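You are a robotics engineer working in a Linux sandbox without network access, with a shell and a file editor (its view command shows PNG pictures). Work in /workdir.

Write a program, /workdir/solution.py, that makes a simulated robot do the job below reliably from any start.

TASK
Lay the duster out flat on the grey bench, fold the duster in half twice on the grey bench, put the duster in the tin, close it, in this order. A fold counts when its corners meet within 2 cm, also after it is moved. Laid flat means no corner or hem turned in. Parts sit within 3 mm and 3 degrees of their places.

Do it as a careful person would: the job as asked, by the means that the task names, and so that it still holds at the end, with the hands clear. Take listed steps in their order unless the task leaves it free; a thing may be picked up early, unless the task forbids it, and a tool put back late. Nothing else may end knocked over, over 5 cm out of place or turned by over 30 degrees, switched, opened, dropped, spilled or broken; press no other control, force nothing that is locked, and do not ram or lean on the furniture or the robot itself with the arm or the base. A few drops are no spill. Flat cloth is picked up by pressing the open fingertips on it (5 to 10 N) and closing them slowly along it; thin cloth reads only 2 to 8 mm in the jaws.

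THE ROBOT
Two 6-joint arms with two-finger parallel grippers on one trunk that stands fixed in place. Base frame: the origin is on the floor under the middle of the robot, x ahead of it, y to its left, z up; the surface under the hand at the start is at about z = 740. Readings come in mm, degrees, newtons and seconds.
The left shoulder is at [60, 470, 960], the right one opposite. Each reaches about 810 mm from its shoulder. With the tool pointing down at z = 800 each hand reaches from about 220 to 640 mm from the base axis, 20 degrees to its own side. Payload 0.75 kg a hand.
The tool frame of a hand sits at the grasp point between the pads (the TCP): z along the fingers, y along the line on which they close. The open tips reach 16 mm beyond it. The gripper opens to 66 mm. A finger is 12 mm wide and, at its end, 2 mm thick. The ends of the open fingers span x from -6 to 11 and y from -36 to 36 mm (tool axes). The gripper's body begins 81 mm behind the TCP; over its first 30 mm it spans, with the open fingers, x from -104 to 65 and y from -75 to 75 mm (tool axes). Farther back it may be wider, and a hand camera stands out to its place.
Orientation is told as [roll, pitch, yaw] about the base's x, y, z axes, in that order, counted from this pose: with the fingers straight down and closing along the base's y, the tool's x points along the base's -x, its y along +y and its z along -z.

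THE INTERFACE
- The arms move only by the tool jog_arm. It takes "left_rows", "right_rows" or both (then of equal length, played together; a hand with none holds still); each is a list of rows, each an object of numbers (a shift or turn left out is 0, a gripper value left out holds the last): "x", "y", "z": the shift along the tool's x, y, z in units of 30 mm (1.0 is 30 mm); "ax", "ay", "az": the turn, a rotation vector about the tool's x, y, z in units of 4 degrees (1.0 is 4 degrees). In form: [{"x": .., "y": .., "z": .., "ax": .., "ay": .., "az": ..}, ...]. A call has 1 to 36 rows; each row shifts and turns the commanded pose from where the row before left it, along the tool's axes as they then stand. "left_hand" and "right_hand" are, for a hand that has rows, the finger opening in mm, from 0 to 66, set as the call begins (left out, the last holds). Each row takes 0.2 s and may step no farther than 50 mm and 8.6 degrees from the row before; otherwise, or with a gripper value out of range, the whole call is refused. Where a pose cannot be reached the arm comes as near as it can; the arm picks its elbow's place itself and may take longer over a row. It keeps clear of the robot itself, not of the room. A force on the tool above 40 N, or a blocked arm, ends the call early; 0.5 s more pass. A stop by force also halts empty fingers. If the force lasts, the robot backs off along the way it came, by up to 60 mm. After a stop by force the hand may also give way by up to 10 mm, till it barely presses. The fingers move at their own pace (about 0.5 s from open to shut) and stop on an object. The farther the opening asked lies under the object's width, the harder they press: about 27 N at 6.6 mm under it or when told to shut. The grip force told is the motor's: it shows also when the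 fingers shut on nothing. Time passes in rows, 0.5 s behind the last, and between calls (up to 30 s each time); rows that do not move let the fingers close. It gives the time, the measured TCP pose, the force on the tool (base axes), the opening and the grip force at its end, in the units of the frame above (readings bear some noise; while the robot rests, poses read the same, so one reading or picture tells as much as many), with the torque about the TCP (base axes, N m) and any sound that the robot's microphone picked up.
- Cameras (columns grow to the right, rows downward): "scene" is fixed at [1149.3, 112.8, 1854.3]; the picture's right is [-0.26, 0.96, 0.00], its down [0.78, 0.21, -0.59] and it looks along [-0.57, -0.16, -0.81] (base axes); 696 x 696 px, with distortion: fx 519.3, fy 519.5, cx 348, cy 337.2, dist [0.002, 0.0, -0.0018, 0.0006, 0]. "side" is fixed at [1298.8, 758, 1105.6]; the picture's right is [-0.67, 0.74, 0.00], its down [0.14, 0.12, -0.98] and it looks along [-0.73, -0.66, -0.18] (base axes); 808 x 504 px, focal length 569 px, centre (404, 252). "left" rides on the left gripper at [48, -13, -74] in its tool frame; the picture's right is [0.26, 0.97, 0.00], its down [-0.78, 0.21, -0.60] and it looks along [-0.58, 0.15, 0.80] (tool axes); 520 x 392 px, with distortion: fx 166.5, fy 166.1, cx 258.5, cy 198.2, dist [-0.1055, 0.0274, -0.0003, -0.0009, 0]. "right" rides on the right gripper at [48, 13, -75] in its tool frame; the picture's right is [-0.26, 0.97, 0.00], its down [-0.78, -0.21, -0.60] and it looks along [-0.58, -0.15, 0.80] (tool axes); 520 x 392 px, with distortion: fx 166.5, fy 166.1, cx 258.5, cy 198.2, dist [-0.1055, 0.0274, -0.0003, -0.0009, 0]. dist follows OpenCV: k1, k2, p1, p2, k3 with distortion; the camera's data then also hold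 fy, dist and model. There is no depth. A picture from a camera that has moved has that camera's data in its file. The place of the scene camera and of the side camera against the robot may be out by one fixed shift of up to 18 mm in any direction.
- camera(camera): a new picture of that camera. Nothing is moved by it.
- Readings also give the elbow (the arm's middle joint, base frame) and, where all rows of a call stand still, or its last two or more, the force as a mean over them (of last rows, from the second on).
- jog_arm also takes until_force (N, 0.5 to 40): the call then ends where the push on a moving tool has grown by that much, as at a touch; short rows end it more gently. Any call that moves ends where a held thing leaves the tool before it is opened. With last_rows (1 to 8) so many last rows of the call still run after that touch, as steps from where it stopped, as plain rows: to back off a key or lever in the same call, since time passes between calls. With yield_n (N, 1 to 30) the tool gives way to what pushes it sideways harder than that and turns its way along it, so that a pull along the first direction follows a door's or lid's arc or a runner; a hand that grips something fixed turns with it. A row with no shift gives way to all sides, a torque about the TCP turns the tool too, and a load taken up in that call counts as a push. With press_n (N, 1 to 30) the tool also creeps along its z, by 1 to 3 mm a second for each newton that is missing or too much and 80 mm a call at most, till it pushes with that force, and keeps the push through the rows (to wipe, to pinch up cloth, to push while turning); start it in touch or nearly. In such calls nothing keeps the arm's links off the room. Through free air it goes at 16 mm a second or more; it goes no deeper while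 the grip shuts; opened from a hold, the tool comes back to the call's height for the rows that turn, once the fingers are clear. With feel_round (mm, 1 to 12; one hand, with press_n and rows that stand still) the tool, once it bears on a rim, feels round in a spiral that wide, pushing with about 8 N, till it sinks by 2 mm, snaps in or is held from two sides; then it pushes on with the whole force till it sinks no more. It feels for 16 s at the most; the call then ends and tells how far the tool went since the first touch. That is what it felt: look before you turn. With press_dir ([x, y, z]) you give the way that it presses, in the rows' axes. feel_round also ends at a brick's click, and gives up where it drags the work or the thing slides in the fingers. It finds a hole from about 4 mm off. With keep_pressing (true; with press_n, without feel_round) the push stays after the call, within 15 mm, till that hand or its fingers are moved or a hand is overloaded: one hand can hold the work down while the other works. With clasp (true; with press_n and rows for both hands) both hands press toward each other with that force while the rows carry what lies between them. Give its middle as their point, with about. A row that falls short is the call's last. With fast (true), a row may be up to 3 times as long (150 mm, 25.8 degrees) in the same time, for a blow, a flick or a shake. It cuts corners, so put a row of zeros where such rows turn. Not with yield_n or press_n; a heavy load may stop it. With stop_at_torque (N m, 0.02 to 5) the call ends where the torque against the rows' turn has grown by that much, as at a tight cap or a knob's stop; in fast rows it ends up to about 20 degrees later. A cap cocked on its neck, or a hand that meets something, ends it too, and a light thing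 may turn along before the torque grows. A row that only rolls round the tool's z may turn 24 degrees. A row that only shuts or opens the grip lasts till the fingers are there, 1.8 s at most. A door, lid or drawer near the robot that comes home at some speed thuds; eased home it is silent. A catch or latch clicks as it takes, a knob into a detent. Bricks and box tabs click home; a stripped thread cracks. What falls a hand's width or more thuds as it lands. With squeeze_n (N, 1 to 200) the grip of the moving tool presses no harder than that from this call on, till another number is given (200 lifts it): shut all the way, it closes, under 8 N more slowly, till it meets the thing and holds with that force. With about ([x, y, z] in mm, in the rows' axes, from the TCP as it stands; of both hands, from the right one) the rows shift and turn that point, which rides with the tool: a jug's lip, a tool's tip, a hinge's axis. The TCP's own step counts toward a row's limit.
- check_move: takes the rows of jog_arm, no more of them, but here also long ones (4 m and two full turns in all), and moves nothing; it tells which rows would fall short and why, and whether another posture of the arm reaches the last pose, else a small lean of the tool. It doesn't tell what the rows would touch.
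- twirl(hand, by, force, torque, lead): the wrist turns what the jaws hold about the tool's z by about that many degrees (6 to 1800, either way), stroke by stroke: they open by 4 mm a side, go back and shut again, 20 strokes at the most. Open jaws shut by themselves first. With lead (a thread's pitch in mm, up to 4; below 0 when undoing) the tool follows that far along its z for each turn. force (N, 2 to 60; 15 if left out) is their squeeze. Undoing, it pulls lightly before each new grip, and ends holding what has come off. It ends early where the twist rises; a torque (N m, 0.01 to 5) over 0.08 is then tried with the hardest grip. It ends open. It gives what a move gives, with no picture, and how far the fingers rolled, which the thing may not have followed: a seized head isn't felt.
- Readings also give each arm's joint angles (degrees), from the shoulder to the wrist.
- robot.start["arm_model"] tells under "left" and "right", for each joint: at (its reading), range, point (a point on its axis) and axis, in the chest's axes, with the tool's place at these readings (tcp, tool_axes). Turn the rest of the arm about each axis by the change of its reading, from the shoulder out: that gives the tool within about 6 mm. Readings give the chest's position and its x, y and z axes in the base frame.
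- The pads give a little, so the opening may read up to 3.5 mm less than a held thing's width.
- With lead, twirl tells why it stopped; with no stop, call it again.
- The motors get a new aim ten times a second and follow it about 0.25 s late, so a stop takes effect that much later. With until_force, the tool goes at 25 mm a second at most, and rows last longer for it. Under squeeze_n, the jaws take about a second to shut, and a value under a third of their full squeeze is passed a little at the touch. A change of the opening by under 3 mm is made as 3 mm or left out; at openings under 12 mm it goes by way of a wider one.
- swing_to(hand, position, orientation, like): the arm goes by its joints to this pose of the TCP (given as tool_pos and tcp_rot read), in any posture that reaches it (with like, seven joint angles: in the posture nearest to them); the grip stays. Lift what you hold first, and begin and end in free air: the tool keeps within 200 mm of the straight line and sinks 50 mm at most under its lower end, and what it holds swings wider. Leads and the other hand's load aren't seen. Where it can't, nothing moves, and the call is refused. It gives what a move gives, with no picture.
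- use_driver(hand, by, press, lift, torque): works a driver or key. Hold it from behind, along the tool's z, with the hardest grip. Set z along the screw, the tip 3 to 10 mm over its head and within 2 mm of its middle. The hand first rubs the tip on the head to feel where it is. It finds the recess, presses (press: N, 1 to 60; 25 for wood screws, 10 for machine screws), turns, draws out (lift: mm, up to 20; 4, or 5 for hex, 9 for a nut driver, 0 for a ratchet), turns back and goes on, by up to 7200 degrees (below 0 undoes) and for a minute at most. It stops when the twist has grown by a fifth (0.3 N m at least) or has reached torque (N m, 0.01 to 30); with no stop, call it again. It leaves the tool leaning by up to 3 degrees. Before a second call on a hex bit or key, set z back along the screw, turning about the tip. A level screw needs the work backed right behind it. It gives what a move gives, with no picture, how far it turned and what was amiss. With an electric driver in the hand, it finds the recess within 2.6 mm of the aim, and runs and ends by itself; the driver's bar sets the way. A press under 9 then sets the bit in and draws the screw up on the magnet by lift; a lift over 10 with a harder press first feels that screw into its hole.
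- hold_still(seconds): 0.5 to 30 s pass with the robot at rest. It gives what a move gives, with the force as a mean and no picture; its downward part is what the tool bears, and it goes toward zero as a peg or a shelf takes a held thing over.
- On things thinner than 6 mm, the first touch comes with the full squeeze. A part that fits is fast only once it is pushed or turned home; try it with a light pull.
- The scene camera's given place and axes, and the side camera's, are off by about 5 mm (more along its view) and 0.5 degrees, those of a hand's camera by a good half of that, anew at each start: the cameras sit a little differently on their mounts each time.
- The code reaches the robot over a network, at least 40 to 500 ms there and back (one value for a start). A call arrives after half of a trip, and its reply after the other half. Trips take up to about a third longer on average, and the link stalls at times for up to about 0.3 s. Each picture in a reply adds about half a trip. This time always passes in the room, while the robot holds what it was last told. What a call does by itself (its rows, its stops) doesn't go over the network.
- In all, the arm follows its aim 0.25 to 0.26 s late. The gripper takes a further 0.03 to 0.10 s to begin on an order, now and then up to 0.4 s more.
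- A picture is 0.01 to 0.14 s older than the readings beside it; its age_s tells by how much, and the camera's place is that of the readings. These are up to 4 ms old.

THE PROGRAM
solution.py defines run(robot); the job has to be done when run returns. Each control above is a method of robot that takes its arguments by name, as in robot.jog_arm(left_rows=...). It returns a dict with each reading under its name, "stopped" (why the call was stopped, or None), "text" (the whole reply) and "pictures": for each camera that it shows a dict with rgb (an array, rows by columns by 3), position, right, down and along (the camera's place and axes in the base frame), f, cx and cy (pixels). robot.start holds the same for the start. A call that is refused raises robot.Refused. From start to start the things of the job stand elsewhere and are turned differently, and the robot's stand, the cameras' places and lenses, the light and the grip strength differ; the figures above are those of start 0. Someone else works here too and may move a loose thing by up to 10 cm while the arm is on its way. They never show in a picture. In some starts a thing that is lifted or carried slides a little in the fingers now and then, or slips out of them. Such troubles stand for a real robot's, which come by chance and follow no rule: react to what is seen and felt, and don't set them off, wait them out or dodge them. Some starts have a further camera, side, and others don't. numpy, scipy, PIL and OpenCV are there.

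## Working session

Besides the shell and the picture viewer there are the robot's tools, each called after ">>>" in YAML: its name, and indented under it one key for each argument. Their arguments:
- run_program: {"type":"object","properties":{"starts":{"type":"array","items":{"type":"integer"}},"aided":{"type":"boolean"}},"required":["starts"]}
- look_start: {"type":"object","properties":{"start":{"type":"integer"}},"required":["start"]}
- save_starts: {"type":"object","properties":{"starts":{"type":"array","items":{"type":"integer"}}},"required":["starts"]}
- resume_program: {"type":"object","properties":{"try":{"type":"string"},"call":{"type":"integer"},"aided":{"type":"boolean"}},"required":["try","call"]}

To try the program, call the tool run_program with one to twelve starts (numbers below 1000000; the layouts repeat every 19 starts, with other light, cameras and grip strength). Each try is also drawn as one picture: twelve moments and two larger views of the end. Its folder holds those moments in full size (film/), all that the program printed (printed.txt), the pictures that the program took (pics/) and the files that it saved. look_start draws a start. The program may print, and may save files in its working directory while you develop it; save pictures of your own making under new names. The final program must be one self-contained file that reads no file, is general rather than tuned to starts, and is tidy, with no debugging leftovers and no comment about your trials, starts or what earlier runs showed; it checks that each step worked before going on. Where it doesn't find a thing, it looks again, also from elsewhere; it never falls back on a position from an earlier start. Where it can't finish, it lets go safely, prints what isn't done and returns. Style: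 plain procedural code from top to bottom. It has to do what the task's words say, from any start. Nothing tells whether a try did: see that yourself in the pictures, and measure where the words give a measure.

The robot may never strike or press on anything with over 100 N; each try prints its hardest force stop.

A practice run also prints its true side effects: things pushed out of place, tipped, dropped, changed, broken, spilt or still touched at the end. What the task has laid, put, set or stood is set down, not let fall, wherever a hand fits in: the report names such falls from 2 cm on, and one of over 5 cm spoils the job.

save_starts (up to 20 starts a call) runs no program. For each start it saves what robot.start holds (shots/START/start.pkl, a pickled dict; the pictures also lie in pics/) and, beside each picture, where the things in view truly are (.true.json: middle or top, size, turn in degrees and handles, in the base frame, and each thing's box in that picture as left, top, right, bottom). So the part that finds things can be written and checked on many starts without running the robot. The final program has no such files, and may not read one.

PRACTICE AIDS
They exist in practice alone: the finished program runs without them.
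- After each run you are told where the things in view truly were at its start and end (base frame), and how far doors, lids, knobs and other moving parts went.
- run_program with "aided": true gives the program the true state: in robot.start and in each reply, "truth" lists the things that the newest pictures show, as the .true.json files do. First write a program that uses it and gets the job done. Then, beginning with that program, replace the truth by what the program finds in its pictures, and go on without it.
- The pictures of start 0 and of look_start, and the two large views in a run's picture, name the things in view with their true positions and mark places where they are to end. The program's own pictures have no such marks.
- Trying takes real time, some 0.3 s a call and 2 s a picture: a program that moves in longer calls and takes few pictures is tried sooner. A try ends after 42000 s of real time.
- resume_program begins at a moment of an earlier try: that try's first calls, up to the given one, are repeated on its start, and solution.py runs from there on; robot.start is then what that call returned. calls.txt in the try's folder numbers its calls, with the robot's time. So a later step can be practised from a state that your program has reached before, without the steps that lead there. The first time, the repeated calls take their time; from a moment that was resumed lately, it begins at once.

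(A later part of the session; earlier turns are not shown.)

```bash
cd /workdir; cat src/e_grips.py src/f_flatten.py dev/hooks.py dev/e3.py dev/lib.py
```

```text
# ---------------------------------------------------------------- room for the hands, and pinching cloth

HAND_BALLS = np.array([(0, 0, -50, 36), (0, 45, -112, 36), (0, -45, -112, 36), (-76, 0, -125, 36), (-36, 0, -115, 32),
                       (40, 0, -95, 26), (0, 0, -165, 45), (0, 0, -215, 45)], float)   # tool axes from the tips, radius
DECK_X, DECK_Z = 186.0, 836.0           # the front and the top of the robot's own deck
SPAN = 56.0                             # the opening at which cloth is pinched
HOLDS = 1.2                             # the least opening that tells of cloth in the jaws


def balls(pose):
    return pose[0] + HAND_BALLS[:, :3] @ pose[1].T


def hand_gap(a, b):
    """The room between two hands at these poses."""
    radii = HAND_BALLS[:, 3]
    return float((np.linalg.norm(balls(a)[:, None] - balls(b)[None], axis=2) - radii[:, None] - radii[None]).min())


def outside_square(thing, half, points):
    """How far points lie outside a square, seen from above."""
    offsets = np.asarray(points, float)[..., :2] - thing[:2]
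    over = np.abs(np.stack([offsets @ toward(thing[2]), offsets @ toward(thing[2] + 90)], -1)) - half
    return np.linalg.norm(np.maximum(over, 0), axis=-1)


def has_room(hand, pose, things=("lid", "tin")):
    """Whether the arm reaches the pose with the hand clear of the deck, the bench and the things."""
    centres, radii = balls(pose), HAND_BALLS[:, 3]
    room = [np.hypot(np.maximum(centres[:, 0] - DECK_X, 0), np.maximum(centres[:, 2] - DECK_Z, 0)) - radii,
            (centres[:, 2] - BENCH_Z - 10 - radii)[1:]]
    tips = pose[0] + np.outer([-33.0, 0.0, 33.0], pose[1][:, 1])
    centres, radii = np.vstack([centres, tips]), np.r_[radii, 6.0, 6.0, 6.0]
    for name, half, top in (("tin", TIN_HALF, TIN_HEIGHT), ("lid", LID_HALF, LID_TOP), ("lid", 15.0, 35.0)):
        if name in things:
            over = np.maximum(centres[:, 2] - BENCH_Z - top, 0)
            room.append(np.hypot(outside_square(S.things[name], half, centres), over) - radii - 6)
    return min(map(min, room)) > 0 and joints_for(hand, pose, 6.0) is not None


def yaw_for(hand, yaw):
    """The same yaw, counted so that the wrist can turn between any two of them."""
    return wrap(yaw + 45 * SIDE[hand]) - 45 * SIDE[hand]


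def pinch_choices(hand, xy, closing):
    """The ways in which a hand can pinch at xy, its fingers closing along that heading: (cost, yaw, lean)."""
    choices = []
    for yaw in (yaw_for(hand, closing + 90), yaw_for(hand, closing - 90)):
        for lean in (0.0, 12.0, -12.0, 24.0, -24.0, 34.0):
            pose = above(xy, 0.0), grip_axes(yaw, lean)
            if has_room(hand, pose) and has_room(hand, shifted(pose, 110 * UP)):
                choices.append((abs(lean) / 40 + abs(yaw + 45 * SIDE[hand]) / 200, yaw, lean))
    return choices


def pressing(hands, force):
    """The options that make hands press straight down."""
    way = unit(np.mean([aim_of(hand)[1].T @ -UP for hand in hands], 0))
    return dict(press_n=force, press_dir=[float(v) for v in way])


def touch_down(poses, force, grips=None):
    """Sets the fingertips on the cloth at these poses and presses."""
    low = {hand: shifted(pose, 9 * UP) for hand, pose in poses.items()}
    move({hand: [shifted(pose, 40 * UP), low[hand]] for hand, pose in poses.items()}, 20.0, grips)
    settle(low, 2.0, 2)
    move({hand: shifted(pose, 2 * UP) for hand, pose in poses.items()}, 3.0, touching=True)
    still(poses, 6, **pressing(poses, force))


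def holds(hand):
    return HOLDS < S.arm[hand].gap < 15


def pinch(poses, force=8.0, tries=2):
    """Presses the open fingertips on the cloth and closes them along it. Tells whether all hands hold some."""
    empty = dict(poses)
    for _ in range(tries):
        touch_down(empty, force, {hand: SPAN for hand in empty})
        still(empty, 2, {hand: 7.0 for hand in empty}, **pressing(empty, force))
        move({hand: [aim_of(hand)] * 2 + [shifted(pose, 16 * UP)] for hand, pose in empty.items()}, 6.0,
             {hand: 0.0 for hand in empty})
        note("pinch", [(hand[0], S.arm[hand].gap, S.reply[hand + "_grip_force"]) for hand in empty])
        empty = {hand: pose for hand, pose in poses.items() if not holds(hand)}
        if not empty:
            return True
    return False


def let_go(hands):
    """Opens the fingers and draws them up off the cloth."""
    still(hands, 2, {hand: OPEN for hand in hands})
    move({hand: [raised(hand, 45.0), raised(hand, 100.0)] for hand in hands}, 20.0)


def see_corner(view, corner):
    """The corner as a hand's own camera shows it, or None where it is not there."""
    outline, seen = footprint([view], corner.place - 130, corner.place + 130)
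    if outline is None:
        return None
    near = [other for other in find_corners(outline, seen) if norm(other.place - corner.place) < 25]
    if near:
        return min(near, key=lambda other: norm(other.place - corner.place) - 3 * other.merit).place
    nearest = outline[np.linalg.norm(outline - corner.place, axis=1).argmin()]
    return nearest if norm(nearest - corner.place) < 35 else None


def hanging_pose(hand, place, yaw, middle):
    """A pose near that yaw for holding cloth at the place, with all of the hand on its own side of y = middle."""
    inward = math.copysign(1.0, -SIDE[hand] * toward(yaw)[1])
    ways = [(lean + abs(swing) + 1.5 * abs(roll), swing, lean, roll)
            for lean in (10.0, 20.0, 30.0, 40.0) for swing in (0.0, 18.0, -18.0, 36.0, -36.0) for roll in (0.0, 15.0)]
    for _, swing, lean, roll in sorted(ways):
        pose = place, turn([0, -roll, 0]) @ grip_axes(yaw + swing, inward * lean)
        if (SIDE[hand] * (balls(pose)[:, 1] - middle) - HAND_BALLS[:, 3]).min() > 3 and has_room(hand, pose, ()):
            return pose
    return None


def hanging_poses(x, y, apart, height, yaws):
    """Poses for both hands, so far apart along y, or None."""
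    poses = {hand: hanging_pose(hand, above((x, y + SIDE[hand] * apart / 2), height), yaws[hand], y) for hand in HANDS}
    return None if any(pose is None for pose in poses.values()) else poses


def stretch(most):
    """Draws the hands apart till the cloth between them is just taut. Gives how far apart they are."""
    pulls = []
    while all(map(holds, HANDS)) and aim_of("left")[0][1] - aim_of("right")[0][1] < most:
        goals = {hand: shifted(aim_of(hand), [0.0, SIDE[hand] * 4.0, 0.0]) for hand in HANDS}
        if move(goals, 2.0, touching=True):
            break
        pulls.append((S.arm["right"].force[1] - S.arm["left"].force[1]) / 2)
        if pulls[-1] > (min(pulls[:-1]) + 2.5 if pulls[:-1] else 8.5):
            break
    apart = pose_of("left")[0][1] - pose_of("right")[0][1] - 6.0
    note("taut", np.array(pulls[-5:]), apart)
    return apart


# ---------------------------------------------------------------- laying the duster flat

def see_duster():
    """Parks the hands and gives the duster's outline and where bare bench shows beside it."""
    park()
    S.scene = look("scene")
    return footprint([S.scene], *bench_limits())


def work_middle():
    """The middle of the place where the duster is spread: within both hands' reach, between the tin and the lid."""
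    right = square_corners(S.things["tin"], TIN_HALF)[:, 1].max()
    left = square_corners(S.things["lid"], LID_HALF)[:, 1].min()
    spare = max(0.0, (left - right - DUSTER) / 2 - 50)
    return np.array([420.0, np.clip(0.0, (left + right) / 2 - spare, (left + right) / 2 + spare)])


def hold_choices(hand, corner, way, body):
    """Ways to pinch a corner whose hem runs to the other hand (way 1: anticlockwise), such that the hand
    can then turn the cloth's body toward the heading body."""
    side_hem, choices = heading(corner.inward) + way * min(corner.angle, 100.0) / 2, []
    swing = wrap(body - side_hem)
    for skew in (0.0, 22.0, 45.0):
        closing = side_hem - way * skew
        reach = toward(side_hem) * INSET + toward(side_hem - 90 * way) * (13.0 + skew / 7) + toward(closing) * SPAN / 2
        for cost, yaw, lean in pinch_choices(hand, corner.place + reach, closing):
            if -165 < SIDE[hand] * (yaw + swing) < 100:
                axes = turn(np.r_[-TILT * across(toward(closing)), 0.0]) @ grip_axes(yaw, lean)
                choices.append(SimpleNamespace(cost=cost + skew / 50 + abs(swing) / 150, corner=corner,
                                               yaw=yaw + swing, pose=(above(corner.place + reach, 0.0), axes)))
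    return sorted(choices, key=lambda choice: choice.cost)


def choose_pair(outline, seen):
    """The two corners most likely to share a hem that both hands can pinch: (body's heading, a hold for each hand)."""
    corners, pairs, known = find_corners(outline, seen)[:6], [], {}
    for first in corners:
        for second in corners:
            apart, hem = norm(second.place - first.place), (second.index - first.index) % len(outline)
            if 90 < apart < DUSTER + 14 and hem < len(outline) / 2:
                cost = max(0.0, hem - DUSTER - 25) / 50 - first.merit - second.merit - apart / hem * apart / DUSTER
                for hands, body in ((HANDS, 0.0), (HANDS[::-1], 180.0)):
                    slant = abs(wrap(heading(across(second.place - first.place)) - body))
                    pairs += [(cost + slant / 90, body, hands, (first, second))] * (slant < 115)
    best = np.inf, None
    for cost, body, hands, ends in sorted(pairs, key=lambda pair: pair[0]):
        if cost + 0.5 > best[0]:
            break
        keys = [(hand, corner.index, body) for hand, corner in zip(hands, ends)]
        for key, corner, way in zip(keys, ends, (1, -1)):
            if key not in known:
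                known[key] = hold_choices(key[0], corner, way, body)
        for a in known[keys[0]]:
            for b in known[keys[1]]:
                if cost + a.cost + b.cost < best[0] and min(
                        hand_gap(shifted(a.pose, rise * UP), b.pose) for rise in (-25, 0, 25)) > 16:
                    best = cost + a.cost + b.cost, (body, dict(zip(hands, (a, b))))
    return best[1]


def pinch_corners(grips):
    """Looks at the corners from just above and pinches them."""
    move({hand: shifted(grip.pose, 110 * UP) for hand, grip in grips.items()}, 40.0, {hand: OPEN for hand in grips})
    poses = {}
    for hand, grip in grips.items():
        place = see_corner(look(hand), grip.corner)
        if place is None:
            return False
        poses[hand] = shifted(grip.pose, np.r_[place - grip.corner.place, 0.0])
        if joints_for(hand, poses[hand], 1.0) is None:
            return False
    return pinch(poses)


def lay_path(start, way, y, apart, yaws, points):
    """For each hand the poses at the points (advance along x, height), or None."""
    path = [hanging_poses(start + way * advance, y, apart, height, yaws) for advance, height in points]
    return None if None in path else {hand: [poses[hand] for poses in path] for hand in HANDS}


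def spread(body, grips):
    """With a corner in each hand: lifts the duster, draws its hem taut and lays it down, trailing behind the hands."""
    way, y, yaws = -toward(body)[0], work_middle()[1], {hand: grips[hand].yaw for hand in HANDS}
    apart = norm((pose_of("left")[0] - pose_of("right")[0])[:2])
    near = max(bench_limits()[0][0] + 15, 235.0)
    start = near + (0.0 if way > 0 else 325.0)
    hang = hanging_poses(np.clip(start, 300.0, 440.0), y, apart, 250.0, yaws)
    if hang is None:
        note("no hang", yaws, apart)
        return False
    move({hand: [raised(hand, 90.0), hang[hand]] for hand in HANDS}, 24.0)
    apart = stretch(300.0)
    glance()
    for short in (0.0, 20.0, 40.0, 60.0, 80.0):
        first = short if way < 0 else 0.0
        last = 245.0 - (short if way > 0 else 0.0)
        path = lay_path(start, way, y, apart, yaws, ((first, 250.0), (first + 10, 200.0), (last - 30, 50.0), (last, 32.0), (last - 22, 4.0)))
        if path is not None:
            break
    if path is None or not all(map(holds, HANDS)):
        note("no path", yaws, apart)
        return False
    move(path, 16.0)
    glance()
    still(HANDS, 4, **pressing(HANDS, 5.0))
    still(HANDS, 3, {hand: SPAN for hand in HANDS}, **pressing(HANDS, 5.0))
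    move({hand: within_reach(hand, shifted(aim_of(hand), [way * 55.0, SIDE[hand] * 6.0, 0.0])) for hand in HANDS}, 10.0,
         touching=True, **pressing(HANDS, 5.0))
    move({hand: raised(hand, 60.0) for hand in HANDS}, 15.0)
    return True


# ================================================================ development hooks
import pickle, copy, traceback, base64, zlib, time as _time
np.set_printoptions(precision=1, suppress=True, linewidth=250)
LOG = []
class Spy:
    def __init__(self, robot):
        self.robot, self.start, self.Refused = robot, robot.start, robot.Refused
        self.n = CALL0
        self.truth = {t['name']: t for t in robot.start.get('truth') or []}
    def __getattr__(self, name):
        def call(**kw):
            r = getattr(self.robot, name)(**kw); self.n += 1
            self.truth.update({t['name']: t for t in r.get('truth') or []})
            e = {k: v for k, v in r.items() if k not in ('pictures',)}
            e['pictures'] = {c: {k: v for k, v in p.items() if k != 'rgb'} for c, p in (r.get('pictures') or {}).items()}
            LOG.append(('call', self.n, name, kw, e))
            return r
        return call
CALL0 = 0
def state():
    return copy.deepcopy({k: v for k, v in vars(S).items() if k not in ('robot', 'reply', 'views', 'scene')})
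def mark(tag):
    LOG.append(('mark', S.robot.n, tag, state(), copy.deepcopy(S.robot.truth)))
def say(*a):
    print(f'[{S.robot.n} {S.reply["time"]:.0f}s]', *[f'{x:.1f}' if isinstance(x, float) else x for x in a])
def true_corners():
    return np.array(S.robot.truth['duster']['own_corners'])
def dev_run(robot, body):
    t0 = _time.time(); spy = Spy(robot)
    try:
        body(spy)
    except Exception:
        print(traceback.format_exc()[-900:])
    finally:
        try: mark('end')
        except Exception: pass
        pickle.dump(LOG, open('log.pkl', 'wb')); print('wall', round(_time.time() - t0))
def restore(robot, blob):
    vars(S).update(pickle.loads(zlib.decompress(base64.b64decode(blob)))); S.robot = robot; S.reply = robot.start
def gauge():
    T = S.robot.truth; d = lambda n, k: np.r_[S.things[n][:2] - T[k]['centre'][:2], wrap(S.things[n][2] - T[k]['yaw'], 90)]
    return d('lid', 'blue lid'), d('tin', 'tin')
def note(*a): say(*a)
def glance(): 
    for c in ('side',): S.robot.camera(camera=c)
INSET, TILT = 20.0, 0.8
def rect_of(outline):
    (cx, cy), (w, h), a = cv2.minAreaRect(outline.astype(np.float32)); 
    while abs(a) > 45: a, w, h = a - math.copysign(90, a), h, w
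    return np.array([cx, cy]), np.array([w, h]), a
def side_grip(hand, xy, closing):
    ch = sorted(c for c in pinch_choices(hand, xy, closing) if c[2] * -SIDE[hand] * toward(c[1])[1] >= 12)
    return (above(xy, 0), grip_axes(*ch[0][1:])), ch[0][1]
def fold1():
    c, size, a = rect_of(see_duster()[0]); G = {}
    for h in HANDS: G[h] = side_grip(h, c + SIDE[h] * toward(a + 90) * (size[1] / 2 - 14), a)
    move({h: shifted(G[h][0], 110 * UP) for h in HANDS}, 40.0, {h: OPEN for h in HANDS}); P = {}
    for h in HANDS:
        cs = find_corners(*footprint([look(h)], c - 200, c + 200)); ends = []
        for s in (1, -1):
            p = c + SIDE[h] * toward(a + 90) * size[1] / 2 + s * toward(a) * size[0] / 2
            ends += [k.place - p for k in cs if norm(k.place - p) < 20][:1]
        P[h] = shifted(G[h][0], np.r_[np.mean(ends, 0) if ends else np.zeros(2), 0]); note(h, np.array(ends).ravel())
    if not pinch(P, 10.0): let_go(HANDS); return False
    apart = norm((pose_of("left")[0] - pose_of("right")[0])[:2]); yaws = {h: G[h][1] - a for h in HANDS}; y = work_middle()[1]
    hang = hanging_poses(460, y, apart, 135, yaws); move({h: [raised(h, 100), hang[h]] for h in HANDS}, 14.0); glance(); look('scene')
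    path = lay_path(460, -1, y, apart, yaws, ((15, 110), (120, 25), (140, 8))); move(path, 12.0); glance(); let_go(HANDS); return True
def fold2():
    c, size, a = rect_of(see_duster()[0]); mark('see'); say('F1', size, true_corners().ravel()); h = 'left'
    ch = sorted(pinch_choices(h, c, a + 90)); pose = above(c, 0), grip_axes(*ch[0][1:])
    move({h: shifted(pose, 130 * UP)}, 40.0, {h: OPEN}); look(h)
    if not pinch({h: pose}, 10.0): let_go([h]); return False
    move({h: raised(h, 45)}, 10.0); look(h); glance(); top = raised(h, 75); move({h: top}, 10.0); glance(); look('scene'); say('HANG', true_corners().ravel())
    move({h: [shifted(top, [0, 15, -25]), shifted(top, [0, 115, -110]), shifted(top, [0, 130, -125])]}, 12.0); let_go([h])
    c, size, a = rect_of(see_duster()[0]); mark('see'); say('F2', size, true_corners().ravel())
def body(robot):
    begin(robot); calibrate(); mark('cal')
    for rnd in range(4):
        outline, seen = see_duster(); mark('see'); c, size, a = rect_of(outline)
        op = robot.truth['duster']['lies_open']
        say('SEE', str(op), size, str(round(cv2.contourArea(outline.astype(np.float32)) / 240**2, 2)))
        if op > 0.94: fold1() and fold2(); break
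        if rnd == 3: break
        pair = choose_pair(outline, seen)
        if pair is None: say('no pair'); break
        C = true_corners(); D = {h: np.linalg.norm(C[:, :2] - g.corner.place, axis=1) for h, g in pair[1].items()}
        say(pair[0], *[f'{h[0]} c{d.argmin()}/{d.min():.0f}' for h, d in D.items()])
        if not (pinch_corners(pair[1]) and spread(*pair)): let_go(HANDS)
def run(robot): dev_run(robot, body)
import glob, pickle, json, sys, time
from PIL import Image
for f in sorted(glob.glob('/workdir/src/*.py')): exec(compile(open(f).read(), f, 'exec'))
np.set_printoptions(precision=1, suppress=True, linewidth=200)
def load_start(st):
    s = pickle.load(open(f'/workdir/shots/{st}/start.pkl', 'rb'))
    S.arm = {h: load_arm(h, s) for h in HANDS}; S.scene_error = np.zeros(6)
    T = {t['name']: t for t in json.load(open(f'/workdir/shots/{st}/pics/000_scene.true.json'))['things']}
    return s, {'bench': np.r_[T['grey bench']['top'][:2], 0.], 'lid': np.r_[T['blue lid']['centre'][:2], T['blue lid']['yaw']], 'tin': np.r_[T['tin']['centre'][:2], T['tin']['yaw']]}
def diff(a, b): return None if a is None else np.r_[a[:2]-b[:2], wrap(a[2]-b[2], 90)]
def u8(im): return (np.clip(im*190, 0, 255)).astype(np.uint8)
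def sheet(L, cols, name='m'):
    h = max(i.shape[0] for i in L); w = max(i.shape[1] for i in L); out = np.zeros((h*math.ceil(len(L)/cols), w*cols, 3), np.uint8)
    for k, i in enumerate(L): out[k//cols*h:k//cols*h+i.shape[0], k%cols*w:k%cols*w+i.shape[1]] = i
    Image.fromarray(out).save(f'/workdir/pics/{name}.png')
def load_run(d):
    d = f'/workdir/runs/{d}'; log = pickle.load(open(d + '/log.pkl', 'rb'))
    files = sorted(f for f in glob.glob(d + '/pics/*.png') if not f.split('/')[-1].startswith('000_')); k = 0
    for e in log:
        if e[0] == 'call':
            for c, p in e[4]['pictures'].items():
                p['file'] = files[k] if k < len(files) else None; k += 1
    return log
def pic(e):
    c, p = next(iter(e[4]['pictures'].items())); return c, dict(p, rgb=np.array(Image.open(p['file']).convert('RGB')))
def view_of(e): return make_view(*pic(e))
def use(m): vars(S).update(m[3])
def label(im, t, y=14):
    im = np.ascontiguousarray(im); cv2.putText(im, t, (3, y), 0, 0.45, (255, 0, 0), 1); return im
```

>>> run_program:
  starts: [2,3,6,7,8,11,13,17]
  aided: true

```text
start 2: the program ran to its end; ended at 144 s after 81 calls; force stops 0; side effects: none; picture: runs/007_start2/film.png
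truly, at the start (base frame, mm): duster middle [359.0, -28.0, 753.0], its own corners [[325.0, 112.0, 746.0], [345.0, 1.0, 741.0], [438.0, -127.0, 741.0], [462.0, -15.0, 742.0]], 43% lying open; grey bench top [480.0, 10.0, 740.0], turned -90.0 degrees; box top [409.0, -307.0, 744.0], turned 125.0 degrees; tin middle [409.0, -307.0, 762.0], turned 125.0 degrees; blue lid middle [428.0, 247.0, 757.0], turned -46.0 degrees
truly, at the end (base frame, mm): duster middle [391.0, -16.0, 742.0], its own corners [[483.0, 127.0, 741.0], [245.0, 76.0, 741.0], [330.0, -138.0, 741.0], [524.0, -108.0, 759.0]], 95% lying open; grey bench top [480.0, 10.0, 740.0], turned -90.0 degrees; box top [409.0, -307.0, 744.0], turned 125.0 degrees; tin middle [409.0, -307.0, 762.0], turned 125.0 degrees; blue lid middle [428.0, 247.0, 757.0], turned -46.0 degrees
[20 30s] SEE 0.43 [251.6 159.7] 0.51
[20 30s] 180.0 r c3/10 l c0/9
[30 49s] pinch [('r', 0.0, 13.0), ('l', 1.8, 24.7)]
[36 59s] pinch [('r', 3.5, 6.5)]
[40 66s] taut [4.2 5.5 7.2] 197.1
[49 85s] SEE 0.71 [169.8 238.3] 0.6
[49 85s] 0.0 l c1/6 r c2/3
[59 105s] pinch [('l', 2.0, 18.5), ('r', 0.0, 11.4)]
[65 115s] pinch [('r', 1.8, 20.4)]
[71 123s] taut [ 7.1  7.8  8.9  9.3 11.4] 205.9
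[80 142s] SEE 0.95 [236.3 240.5] 0.88
Traceback (most recent call last):
  File "solution.py", line 954, in dev_run
    body(spy)
    ~~~~^^^^^
  File "solution.py", line 1005, in body
    if op > 0.94: fold1() and fold2(); break
                  ~~~~~^^
  File "solution.py", line 979, in fold1
    for h in HANDS: G[h] = side_grip(h, c + SIDE[h] * toward(a + 90) * (size[1] / 2 - 14), a)
                           ~~~~~~~~~^^^^^^^^^^^^^^^^^^^^^^^^^^^^^^^^^^^^^^^^^^^^^^^^^^^^^^^^^
  File "solution.py", line 976, in side_grip
    return (above(xy, 0), grip_axes(*ch[0][1:])), ch[0][1]
                                     ~~^^^
IndexError: list index out of range

wall 958

start 3: the program ran to its end; ended at 166 s after 103 calls; force stops 0; side effects: none; picture: runs/007_start3/film.png
truly, at the start (base frame, mm): duster middle [409.0, 22.0, 753.0], its own corners [[375.0, 162.0, 746.0], [395.0, 51.0, 741.0], [488.0, -77.0, 741.0], [512.0, 35.0, 742.0]], 43% lying open; grey bench top [530.0, 60.0, 740.0], turned -90.0 degrees; box top [430.0, -221.0, 744.0], turned 4.0 degrees; tin middle [430.0, -221.0, 762.0], turned 4.0 degrees; blue lid middle [444.0, 279.0, 757.0], turned 154.0 degrees
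truly, at the end (base frame, mm): duster middle [392.0, 3.0, 743.0], its own corners [[290.0, 139.0, 741.0], [256.0, -97.0, 741.0], [498.0, -128.0, 745.0], [497.0, 92.0, 741.0]], 95% lying open; grey bench top [530.0, 60.0, 740.0], turned -90.0 degrees; box top [430.0, -221.0, 744.0], turned 4.0 degrees; tin middle [430.0, -221.0, 762.0], turned 4.0 degrees; blue lid middle [444.0, 279.0, 757.0], turned 154.0 degrees
[20 26s] SEE 0.43 [249.2 146.4] 0.45
[20 26s] 180.0 r c2/52 l c3/15
[30 41s] pinch [('r', 1.9, 25.1), ('l', 0.0, 18.1)]
[36 50s] pinch [('l', 2.1, 29.1)]
[44 61s] taut [4.5 4.8 4.1 5.9 8.4] 138.2
[53 78s] SEE 0.69 [194.1 234.5] 0.61
[53 78s] 0.0 l c0/6 r c1/9
[62 96s] pinch [('l', 0.0, 12.6), ('r', 1.9, 26.2)]
[69 110s] pinch [('l', 0.0, 12.8)]
[73 117s] SEE 0.63 [180.4 238.9] 0.56
[73 117s] 0.0 l c0/8 r c1/7
[82 131s] pinch [('l', 0.0, 18.8), ('r', 2.1, 26.9)]
[88 140s] pinch [('l', 1.9, 27.1)]
[93 147s] taut [ 7.5  6.3  8.8 10.3] 203.0
[102 166s] SEE 0.95 [233.9 237.3] 0.91
Traceback (most recent call last):
  File "solution.py", line 954, in dev_run
    body(spy)
    ~~~~^^^^^
  File "solution.py", line 1005, in body
    if op > 0.94: fold1() and fold2(); break
                  ~~~~~^^
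  File "solution.py", line 979, in fold1
    for h in HANDS: G[h] = side_grip(h, c + SIDE[h] * toward(a + 90) * (size[1] / 2 - 14), a)
                           ~~~~~~~~~^^^^^^^^^^^^^^^^^^^^^^^^^^^^^^^^^^^^^^^^^^^^^^^^^^^^^^^^^
  File "solution.py", line 976, in side_grip
    return (above(xy, 0), grip_axes(*ch[0][1:])), ch[0][1]
                                     ~~^^^
IndexError: list index out of range

wall 1160

start 6: the program ran to its end; ended at 171 s after 89 calls; force stops 0; side effects: none; picture: runs/007_start6/film.png
truly, at the start (base frame, mm): duster middle [318.0, -52.0, 757.0], its own corners [[219.0, 23.0, 763.0], [317.0, -34.0, 741.0], [417.0, -150.0, 741.0], [406.0, -26.0, 741.0]], 33% lying open; grey bench top [530.0, -40.0, 740.0], turned -90.0 degrees; box top [470.0, -388.0, 744.0], turned -26.0 degrees; tin middle [470.0, -388.0, 762.0], turned -26.0 degrees; blue lid middle [432.0, 176.0, 757.0], turned -83.0 degrees
truly, at the end (base frame, mm): duster middle [453.0, -66.0, 745.0], its own corners [[407.0, 82.0, 741.0], [349.0, -136.0, 741.0], [541.0, -190.0, 741.0], [538.0, -5.0, 741.0]], 68% lying open; grey bench top [530.0, -40.0, 740.0], turned -90.0 degrees; box top [470.0, -388.0, 744.0], turned -26.0 degrees; tin middle [470.0, -388.0, 762.0], turned -26.0 degrees; blue lid middle [432.0, 176.0, 757.0], turned -83.0 degrees
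[20 28s] SEE 0.33 [247.8 140.8] 0.4
[20 28s] 180.0 r c2/7 l c3/8
[30 48s] pinch [('r', 1.7, 33.1), ('l', 2.0, 26.5)]
[41 61s] taut [3.7 4.8 4.2 5.7 6.3] 193.7
[50 80s] SEE 0.84 [233.3 247. ] 0.76
[50 80s] 180.0 r c2/28 l c3/12
[59 99s] pinch [('r', 0.0, 12.6), ('l', 1.8, 30.2)]
[65 113s] pinch [('r', 0.0, 0.1)]
[69 120s] SEE 0.79 [233.5 236.9] 0.73
[69 120s] 0.0 l c0/26 r c1/21
[79 145s] pinch [('l', 0.0, 10.7), ('r', 0.0, 18.6)]
[85 162s] pinch [('l', 0.0, 19.8), ('r', 0.0, 11.1)]
[89 170s] SEE 0.68 [207.7 254.1] 0.61
wall 1046

start 7: the program ran to its end; ended at 165 s after 92 calls; force stops 0; side effects: none; picture: runs/007_start7/film.png
truly, at the start (base frame, mm): duster middle [361.0, -36.0, 752.0], its own corners [[300.0, 99.0, 741.0], [356.0, -4.0, 741.0], [433.0, -153.0, 741.0], [464.0, -67.0, 741.0]], 42% lying open; grey bench top [480.0, 10.0, 740.0], turned -90.0 degrees; box top [400.0, -286.0, 744.0], turned 97.0 degrees; tin middle [400.0, -286.0, 762.0], turned 97.0 degrees; blue lid middle [297.0, 244.0, 757.0], turned 171.0 degrees
truly, at the end (base frame, mm): duster middle [348.0, -15.0, 744.0], its own corners [[456.0, 114.0, 741.0], [233.0, 63.0, 741.0], [282.0, -142.0, 741.0], [455.0, -133.0, 741.0]], 79% lying open; grey bench top [480.0, 10.0, 740.0], turned -90.0 degrees; box top [400.0, -286.0, 744.0], turned 97.0 degrees; tin middle [400.0, -286.0, 762.0], turned 97.0 degrees; blue lid middle [297.0, 244.0, 757.0], turned 171.0 degrees
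[20 31s] SEE 0.42 [115.8 267.4] 0.39
[20 31s] 180.0 r c3/2 l c0/3
[30 46s] pinch [('r', 2.6, 20.7), ('l', 1.9, 18.6)]
[35 54s] taut [5.2 5.4 6.1 8.8] 210.7
[44 74s] SEE 0.65 [189.4 237.6] 0.61
[44 74s] 0.0 l c1/4 r c2/5
[54 94s] pinch [('l', 2.2, 7.7), ('r', 0.0, 12.3)]
[61 106s] pinch [('r', 0.0, 13.8)]
[65 114s] SEE 0.6 [169.3 232.9] 0.55
[65 114s] 0.0 l c1/3 r c2/5
[75 134s] pinch [('l', 2.2, 19.1), ('r', 2.2, 18.9)]
[83 145s] taut [5.3 5.9 6.9 7.4 8.5] 197.6
[92 165s] SEE 0.79 [217.6 242.6] 0.77
wall 1047

start 8: the program ran to its end; ended at 158 s after 90 calls; force stops 0; side effects: none; picture: runs/007_start8/film.png
truly, at the start (base frame, mm): duster middle [382.0, -6.0, 754.0], its own corners [[311.0, 94.0, 778.0], [377.0, 20.0, 741.0], [446.0, -96.0, 743.0], [494.0, -4.0, 741.0]], 41% lying open; grey bench top [530.0, 10.0, 740.0], turned -90.0 degrees; box top [366.0, -282.0, 744.0], turned 105.0 degrees; tin middle [366.0, -282.0, 762.0], turned 105.0 degrees; blue lid middle [415.0, 270.0, 757.0], turned 126.0 degrees
truly, at the end (base frame, mm): duster middle [352.0, -27.0, 745.0], its own corners [[255.0, 89.0, 741.0], [256.0, -94.0, 741.0], [450.0, -151.0, 741.0], [466.0, 86.0, 741.0]], 79% lying open; grey bench top [530.0, 10.0, 740.0], turned -90.0 degrees; box top [366.0, -282.0, 744.0], turned 105.0 degrees; tin middle [366.0, -282.0, 762.0], turned 105.0 degrees; blue lid middle [415.0, 270.0, 757.0], turned 126.0 degrees
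[20 29s] SEE 0.41 [207.8 148.3] 0.41
[20 29s] 180.0 r c2/58 l c3/12
[29 44s] pinch [('r', 2.2, 30.2), ('l', 1.9, 28.2)]
[36 54s] taut [4.  3.8 4.2 4.7 6.4] 139.6
[45 73s] SEE 0.73 [208.1 236.3] 0.69
[45 73s] 0.0 l c0/8 r c1/7
[55 94s] pinch [('l', 0.0, 15.7), ('r', 2.2, 26.6)]
[62 108s] pinch [('l', 0.0, 14.1)]
[66 116s] SEE 0.62 [182.3 232.8] 0.59
[66 116s] 0.0 l c0/6 r c1/23
[76 131s] pinch [('l', 2.5, 11.9), ('r', 1.9, 22.8)]
[81 138s] taut [ 8.2  9.1 10.6 11.9] 166.1
[90 158s] SEE 0.79 [222.3 231.9] 0.75
wall 1077

start 11: the program ran to its end; ended at 177 s after 88 calls; force stops 0; side effects: none; picture: runs/007_start11/film.png
truly, at the start (base frame, mm): duster middle [369.0, 59.0, 755.0], its own corners [[266.0, 112.0, 746.0], [358.0, 67.0, 741.0], [473.0, -27.0, 741.0], [452.0, 119.0, 741.0]], 38% lying open; grey bench top [530.0, 60.0, 740.0], turned -90.0 degrees; box top [408.0, -233.0, 744.0], turned -91.0 degrees; tin middle [408.0, -233.0, 762.0], turned -91.0 degrees; blue lid middle [515.0, 325.0, 757.0], turned 143.0 degrees
truly, at the end (base frame, mm): duster middle [360.0, 52.0, 745.0], its own corners [[306.0, 177.0, 741.0], [224.0, -39.0, 741.0], [458.0, -83.0, 741.0], [482.0, 132.0, 741.0]], 87% lying open; grey bench top [530.0, 60.0, 740.0], turned -90.0 degrees; box top [408.0, -233.0, 744.0], turned -91.0 degrees; tin middle [408.0, -233.0, 762.0], turned -91.0 degrees; blue lid middle [515.0, 325.0, 757.0], turned 143.0 degrees
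[20 30s] SEE 0.38 [239.4 163.7] 0.4
[20 30s] 180.0 r c2/9 l c3/8
[30 53s] pinch [('r', 1.8, 33.3), ('l', 1.8, 30.3)]
[36 62s] taut [4.8 4.8 5.8 7.2 7.8] 171.7
[45 82s] SEE 0.78 [216.9 242. ] 0.7
[45 82s] 0.0 l c0/9 r c1/5
[55 107s] pinch [('l', 0.0, 9.3), ('r', 0.0, 13.3)]
[61 122s] pinch [('l', 2.1, 27.7), ('r', 0.0, 9.9)]
[65 129s] SEE 0.66 [186. 259.] 0.62
[65 129s] 0.0 l c0/105 r c1/4
[75 152s] pinch [('l', 1.8, 24.6), ('r', 2.1, 31.2)]
[79 158s] taut [ 7.2  9.4 10.8] 102.2
[88 177s] SEE 0.87 [241.3 222.7] 0.8
wall 1155

start 13: the program ran to its end; ended at 148 s after 82 calls; force stops 0; side effects: none; picture: runs/007_start13/film.png
truly, at the start (base frame, mm): duster middle [273.0, -1.0, 755.0], its own corners [[196.0, 92.0, 754.0], [280.0, 30.0, 741.0], [334.0, -120.0, 741.0], [377.0, 8.0, 741.0]], 39% lying open; grey bench top [480.0, 10.0, 740.0], turned -90.0 degrees; box top [281.0, -322.0, 744.0], turned -177.0 degrees; tin middle [281.0, -322.0, 762.0], turned -177.0 degrees; blue lid middle [282.0, 264.0, 757.0], turned -85.0 degrees
truly, at the end (base frame, mm): duster middle [461.0, 3.0, 748.0], its own corners [[449.0, 151.0, 741.0], [327.0, -35.0, 743.0], [486.0, -110.0, 741.0], [576.0, 42.0, 741.0]], 65% lying open; grey bench top [480.0, 10.0, 740.0], turned -90.0 degrees; box top [281.0, -322.0, 744.0], turned -177.0 degrees; tin middle [281.0, -322.0, 762.0], turned -177.0 degrees; blue lid middle [282.0, 264.0, 757.0], turned -85.0 degrees
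[20 28s] SEE 0.39 [237.9 159.7] 0.39
[20 28s] 180.0 r c2/12 l c3/10
[30 49s] pinch [('r', 1.9, 19.3), ('l', 2.2, 20.8)]
[33 55s] taut [5.4 8.4] 149.4
[42 74s] SEE 0.78 [207.8 237.1] 0.73
[42 74s] 0.0 l c0/10 r c1/4
[52 93s] pinch [('l', 0.0, 9.1), ('r', 0.0, 9.2)]
[58 108s] pinch [('l', 1.9, 21.9), ('r', 0.0, 10.4)]
[62 115s] SEE 0.72 [203.8 228.8] 0.67
[62 115s] 0.0 l c0/20 r c1/6
[72 131s] pinch [('l', 0.0, 21.1), ('r', 1.9, 20.8)]
[78 140s] pinch [('l', 0.0, 20.0)]
[82 148s] SEE 0.65 [188.2 228.1] 0.61
wall 913

start 17: the program ran to its end; ended at 148 s after 92 calls; force stops 0; side effects: none; picture: runs/007_start17/film.png
truly, at the start (base frame, mm): duster middle [425.0, 25.0, 755.0], its own corners [[331.0, 84.0, 743.0], [420.0, 42.0, 741.0], [519.0, -79.0, 741.0], [515.0, 62.0, 741.0]], 35% lying open; grey bench top [580.0, 60.0, 740.0], turned -90.0 degrees; box top [430.0, -285.0, 744.0], turned 156.0 degrees; tin middle [430.0, -285.0, 762.0], turned 156.0 degrees; blue lid middle [524.0, 327.0, 757.0], turned -71.0 degrees
truly, at the end (base frame, mm): duster middle [346.0, -10.0, 744.0], its own corners [[300.0, 108.0, 741.0], [263.0, -58.0, 741.0], [446.0, -140.0, 741.0], [461.0, 99.0, 741.0]], 78% lying open; grey bench top [580.0, 60.0, 740.0], turned -90.0 degrees; box top [430.0, -285.0, 744.0], turned 156.0 degrees; tin middle [430.0, -285.0, 762.0], turned 156.0 degrees; blue lid middle [524.0, 327.0, 757.0], turned -71.0 degrees
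[20 26s] SEE 0.35 [223.  158.1] 0.39
[20 26s] 180.0 r c2/8 l c3/8
[30 42s] pinch [('r', 2.4, 21.0), ('l', 2.2, 20.6)]
[38 52s] taut [4.2 4.2 5.5 6.3 7.9] 176.8
[47 70s] SEE 0.75 [216.4 238. ] 0.68
[47 70s] 0.0 l c0/9 r c1/19
[57 85s] pinch [('l', 0.0, 16.1), ('r', 1.7, 20.6)]
[64 99s] pinch [('l', 0.0, 8.9)]
[68 106s] SEE 0.71 [192.5 255.7] 0.67
[68 106s] 0.0 l c0/8 r c1/44
[78 122s] pinch [('l', 2.0, 14.6), ('r', 2.2, 17.9)]
[83 129s] taut [ 6.   7.   8.1 10. ] 173.2
[92 148s] SEE 0.78 [214.8 239.1] 0.72
wall 936
```

```bash
cd /workdir; cat dev/t14.py dev/t15.py; ls runs/007_start7 runs/007_start7/pics | head -80; cat runs/007_start7/calls.txt | sed -n 20,95p | cut -c1-200
```

```text
exec(open('dev/lib.py').read())
for st in (2,3,6,11,13,17):
    log=load_run(f'006_start{st}')
    for e in log:
        if e[0]=='stretch':
            R=e[2]; print(st,' '.join(f'{a:.0f}:{p:.0f}' for a,l,p,g,h in R))
L=[]
for st in (3,13,7,17):
    log=load_run(f'006_start{st}')
    for e in log:
        if e[0]=='mark' and e[2] in('see','end'):
            use(e); c=[x for x in log if x[0]=='call' and x[1]<=e[1] and 'scene' in x[4]['pictures']][-1]; v=view_of(c); lo=np.array([200,-230.])
            im=label(u8(plan_view(v,lo,lo+[440,480],1.5,1.25)),f'{st} {e[1]}')
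            for k,p in enumerate(np.array(e[4]['duster']['own_corners'])):
                q=((p[:2]-lo)[::-1]/1.25).astype(int); cv2.circle(im,tuple(map(int,q)),3,(255,0,0),1); cv2.putText(im,f'{k}:{p[2]-740:.0f}',(int(q[0])+4,int(q[1])),0,0.45,(255,255,0),1)
            L.append(im)
    L+= [L[-1]*0]*(-len(L)%4)
sheet(L,4)
exec(open('dev/lib.py').read())
L=[]
for st in (2,7,8,11,13,17,3):
    log=load_run(f'006_start{st}'); C=[e for e in log if e[0]=='call']; use([e for e in log if e[0]=='mark'][0])
    for i,e in enumerate(C):
        for h in HANDS:
            if e[3].get(h+'_hand')==9:
                g=lambda x:(x[4][h+'_finger_gap'],x[4][h+'_grip_force'])
                def P(x):
                    ax=Rotation.from_euler("xyz",x[4][h+"_tcp_rot"],degrees=True).as_matrix()@DOWN_POSE
                    return pose_at(h,inverse(S.arm[h],np.array(x[4][h+'_tool_pos']),ax))
                p=P(C[i-1]); ok=g(C[i+2])[0]>1.2
                print(st,e[1],h[0],'OK ' if ok else 'BAD',f'z{p[0][2]-740:.1f} roll{math.degrees(p[1][2,1]):.1f} F{C[i-1][4].get(h+"_mean force",[0,0,-1])[2]:.0f},{e[4].get(h+"_mean force",[0,0,-1])[2]:.0f} t{e[4]["time"]-C[i-1][4]["time"]:.1f},{C[i+1][4]["time"]-e[4]["time"]:.1f}',g(e),g(C[i+1]),g(C[i+2]),P(e)[0]-p[0])
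                c=[x for x in C[:i] if h in x[4]['pictures']][-1]; v=view_of(c); lo=p[0][:2]-70
                im=label(u8(plan_view(v,lo,lo+140,1.5,0.75)),f'{st} {e[1]} {"OK" if ok else "BAD"}')
                for s_ in (-28,28):
                    a=p[0]+s_*p[1][:,1]; f=lambda q:tuple(int(x) for x in (q[:2]-lo)[::-1]/0.75)
                    cv2.line(im,f(a-5*p[1][:,0]),f(a+5*p[1][:,0]),(255,255,0),2)
                L.append(im)
sheet(L,8)
runs/007_start7:
calls.txt
film
film.png
log.pkl
pics
printed.txt
solution.py

runs/007_start7/pics:
000_left.json
000_left.png
000_right.json
000_right.png
000_scene.json
000_scene.png
000_side.json
000_side.png
002_left.json
002_left.png
003_right.json
003_right.png
006_left.json
006_left.png
007_right.json
007_right.png
009_left.json
009_left.png
010_right.json
010_right.png
013_left.json
013_left.png
014_right.json
014_right.png
016_left.json
016_left.png
017_right.json
017_right.png
020_left.json
020_left.png
021_right.json
021_right.png
024_scene.json
024_scene.png
026_right.json
026_right.png
027_left.json
027_left.png
043_side.json
043_side.png
046_side.json
046_side.png
054_scene.json
054_scene.png
056_left.json
056_left.png
058_right.json
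058_right.png
081_scene.json
081_scene.png
083_left.json
083_left.png
084_right.json
084_right.png
104_side.json
104_side.png
107_side.json
107_side.png
114_scene.json
114_scene.png
20 30.9 s camera
21 34.7 s jog_arm
22 34.9 s camera
23 35.2 s camera
24 37.3 s jog_arm
25 38.2 s jog_arm
26 39.2 s jog_arm
27 40.5 s jog_arm
28 42.5 s jog_arm
29 44.0 s jog_arm
30 46.0 s jog_arm
31 49.5 s jog_arm
32 50.6 s jog_arm
33 51.8 s jog_arm
34 52.9 s jog_arm
35 54.1 s jog_arm
36 54.3 s camera
37 61.6 s jog_arm
38 61.8 s camera
39 63.4 s jog_arm
40 65.1 s jog_arm
41 67.0 s jog_arm
42 68.6 s jog_arm
43 73.7 s jog_arm
44 73.9 s camera
45 78.8 s jog_arm
46 79.0 s camera
47 79.4 s camera
48 81.5 s jog_arm
49 82.4 s jog_arm
50 83.3 s jog_arm
51 84.4 s jog_arm
52 86.3 s jog_arm
53 87.9 s jog_arm
54 94.5 s jog_arm
55 96.0 s jog_arm
56 96.9 s jog_arm
57 97.8 s jog_arm
58 99.2 s jog_arm
59 101.1 s jog_arm
60 103.8 s jog_arm
61 106.0 s jog_arm
62 107.5 s jog_arm
63 109.4 s jog_arm
64 113.7 s jog_arm
65 113.9 s camera
66 117.9 s jog_arm
67 118.1 s camera
68 118.5 s camera
69 120.6 s jog_arm
70 121.7 s jog_arm
71 122.6 s jog_arm
72 123.7 s jog_arm
73 125.7 s jog_arm
74 127.1 s jog_arm
75 133.7 s jog_arm
76 136.7 s jog_arm
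77 137.8 s jog_arm
78 138.9 s jog_arm
79 140.1 s jog_arm
80 141.2 s jog_arm
81 142.4 s jog_arm
82 143.5 s jog_arm
83 144.7 s jog_arm
84 144.8 s camera
85 152.6 s jog_arm
86 152.8 s camera
87 154.4 s jog_arm
88 156.2 s jog_arm
89 158.1 s jog_arm
90 159.6 s jog_arm
91 164.6 s jog_arm
92 164.8 s camera
```

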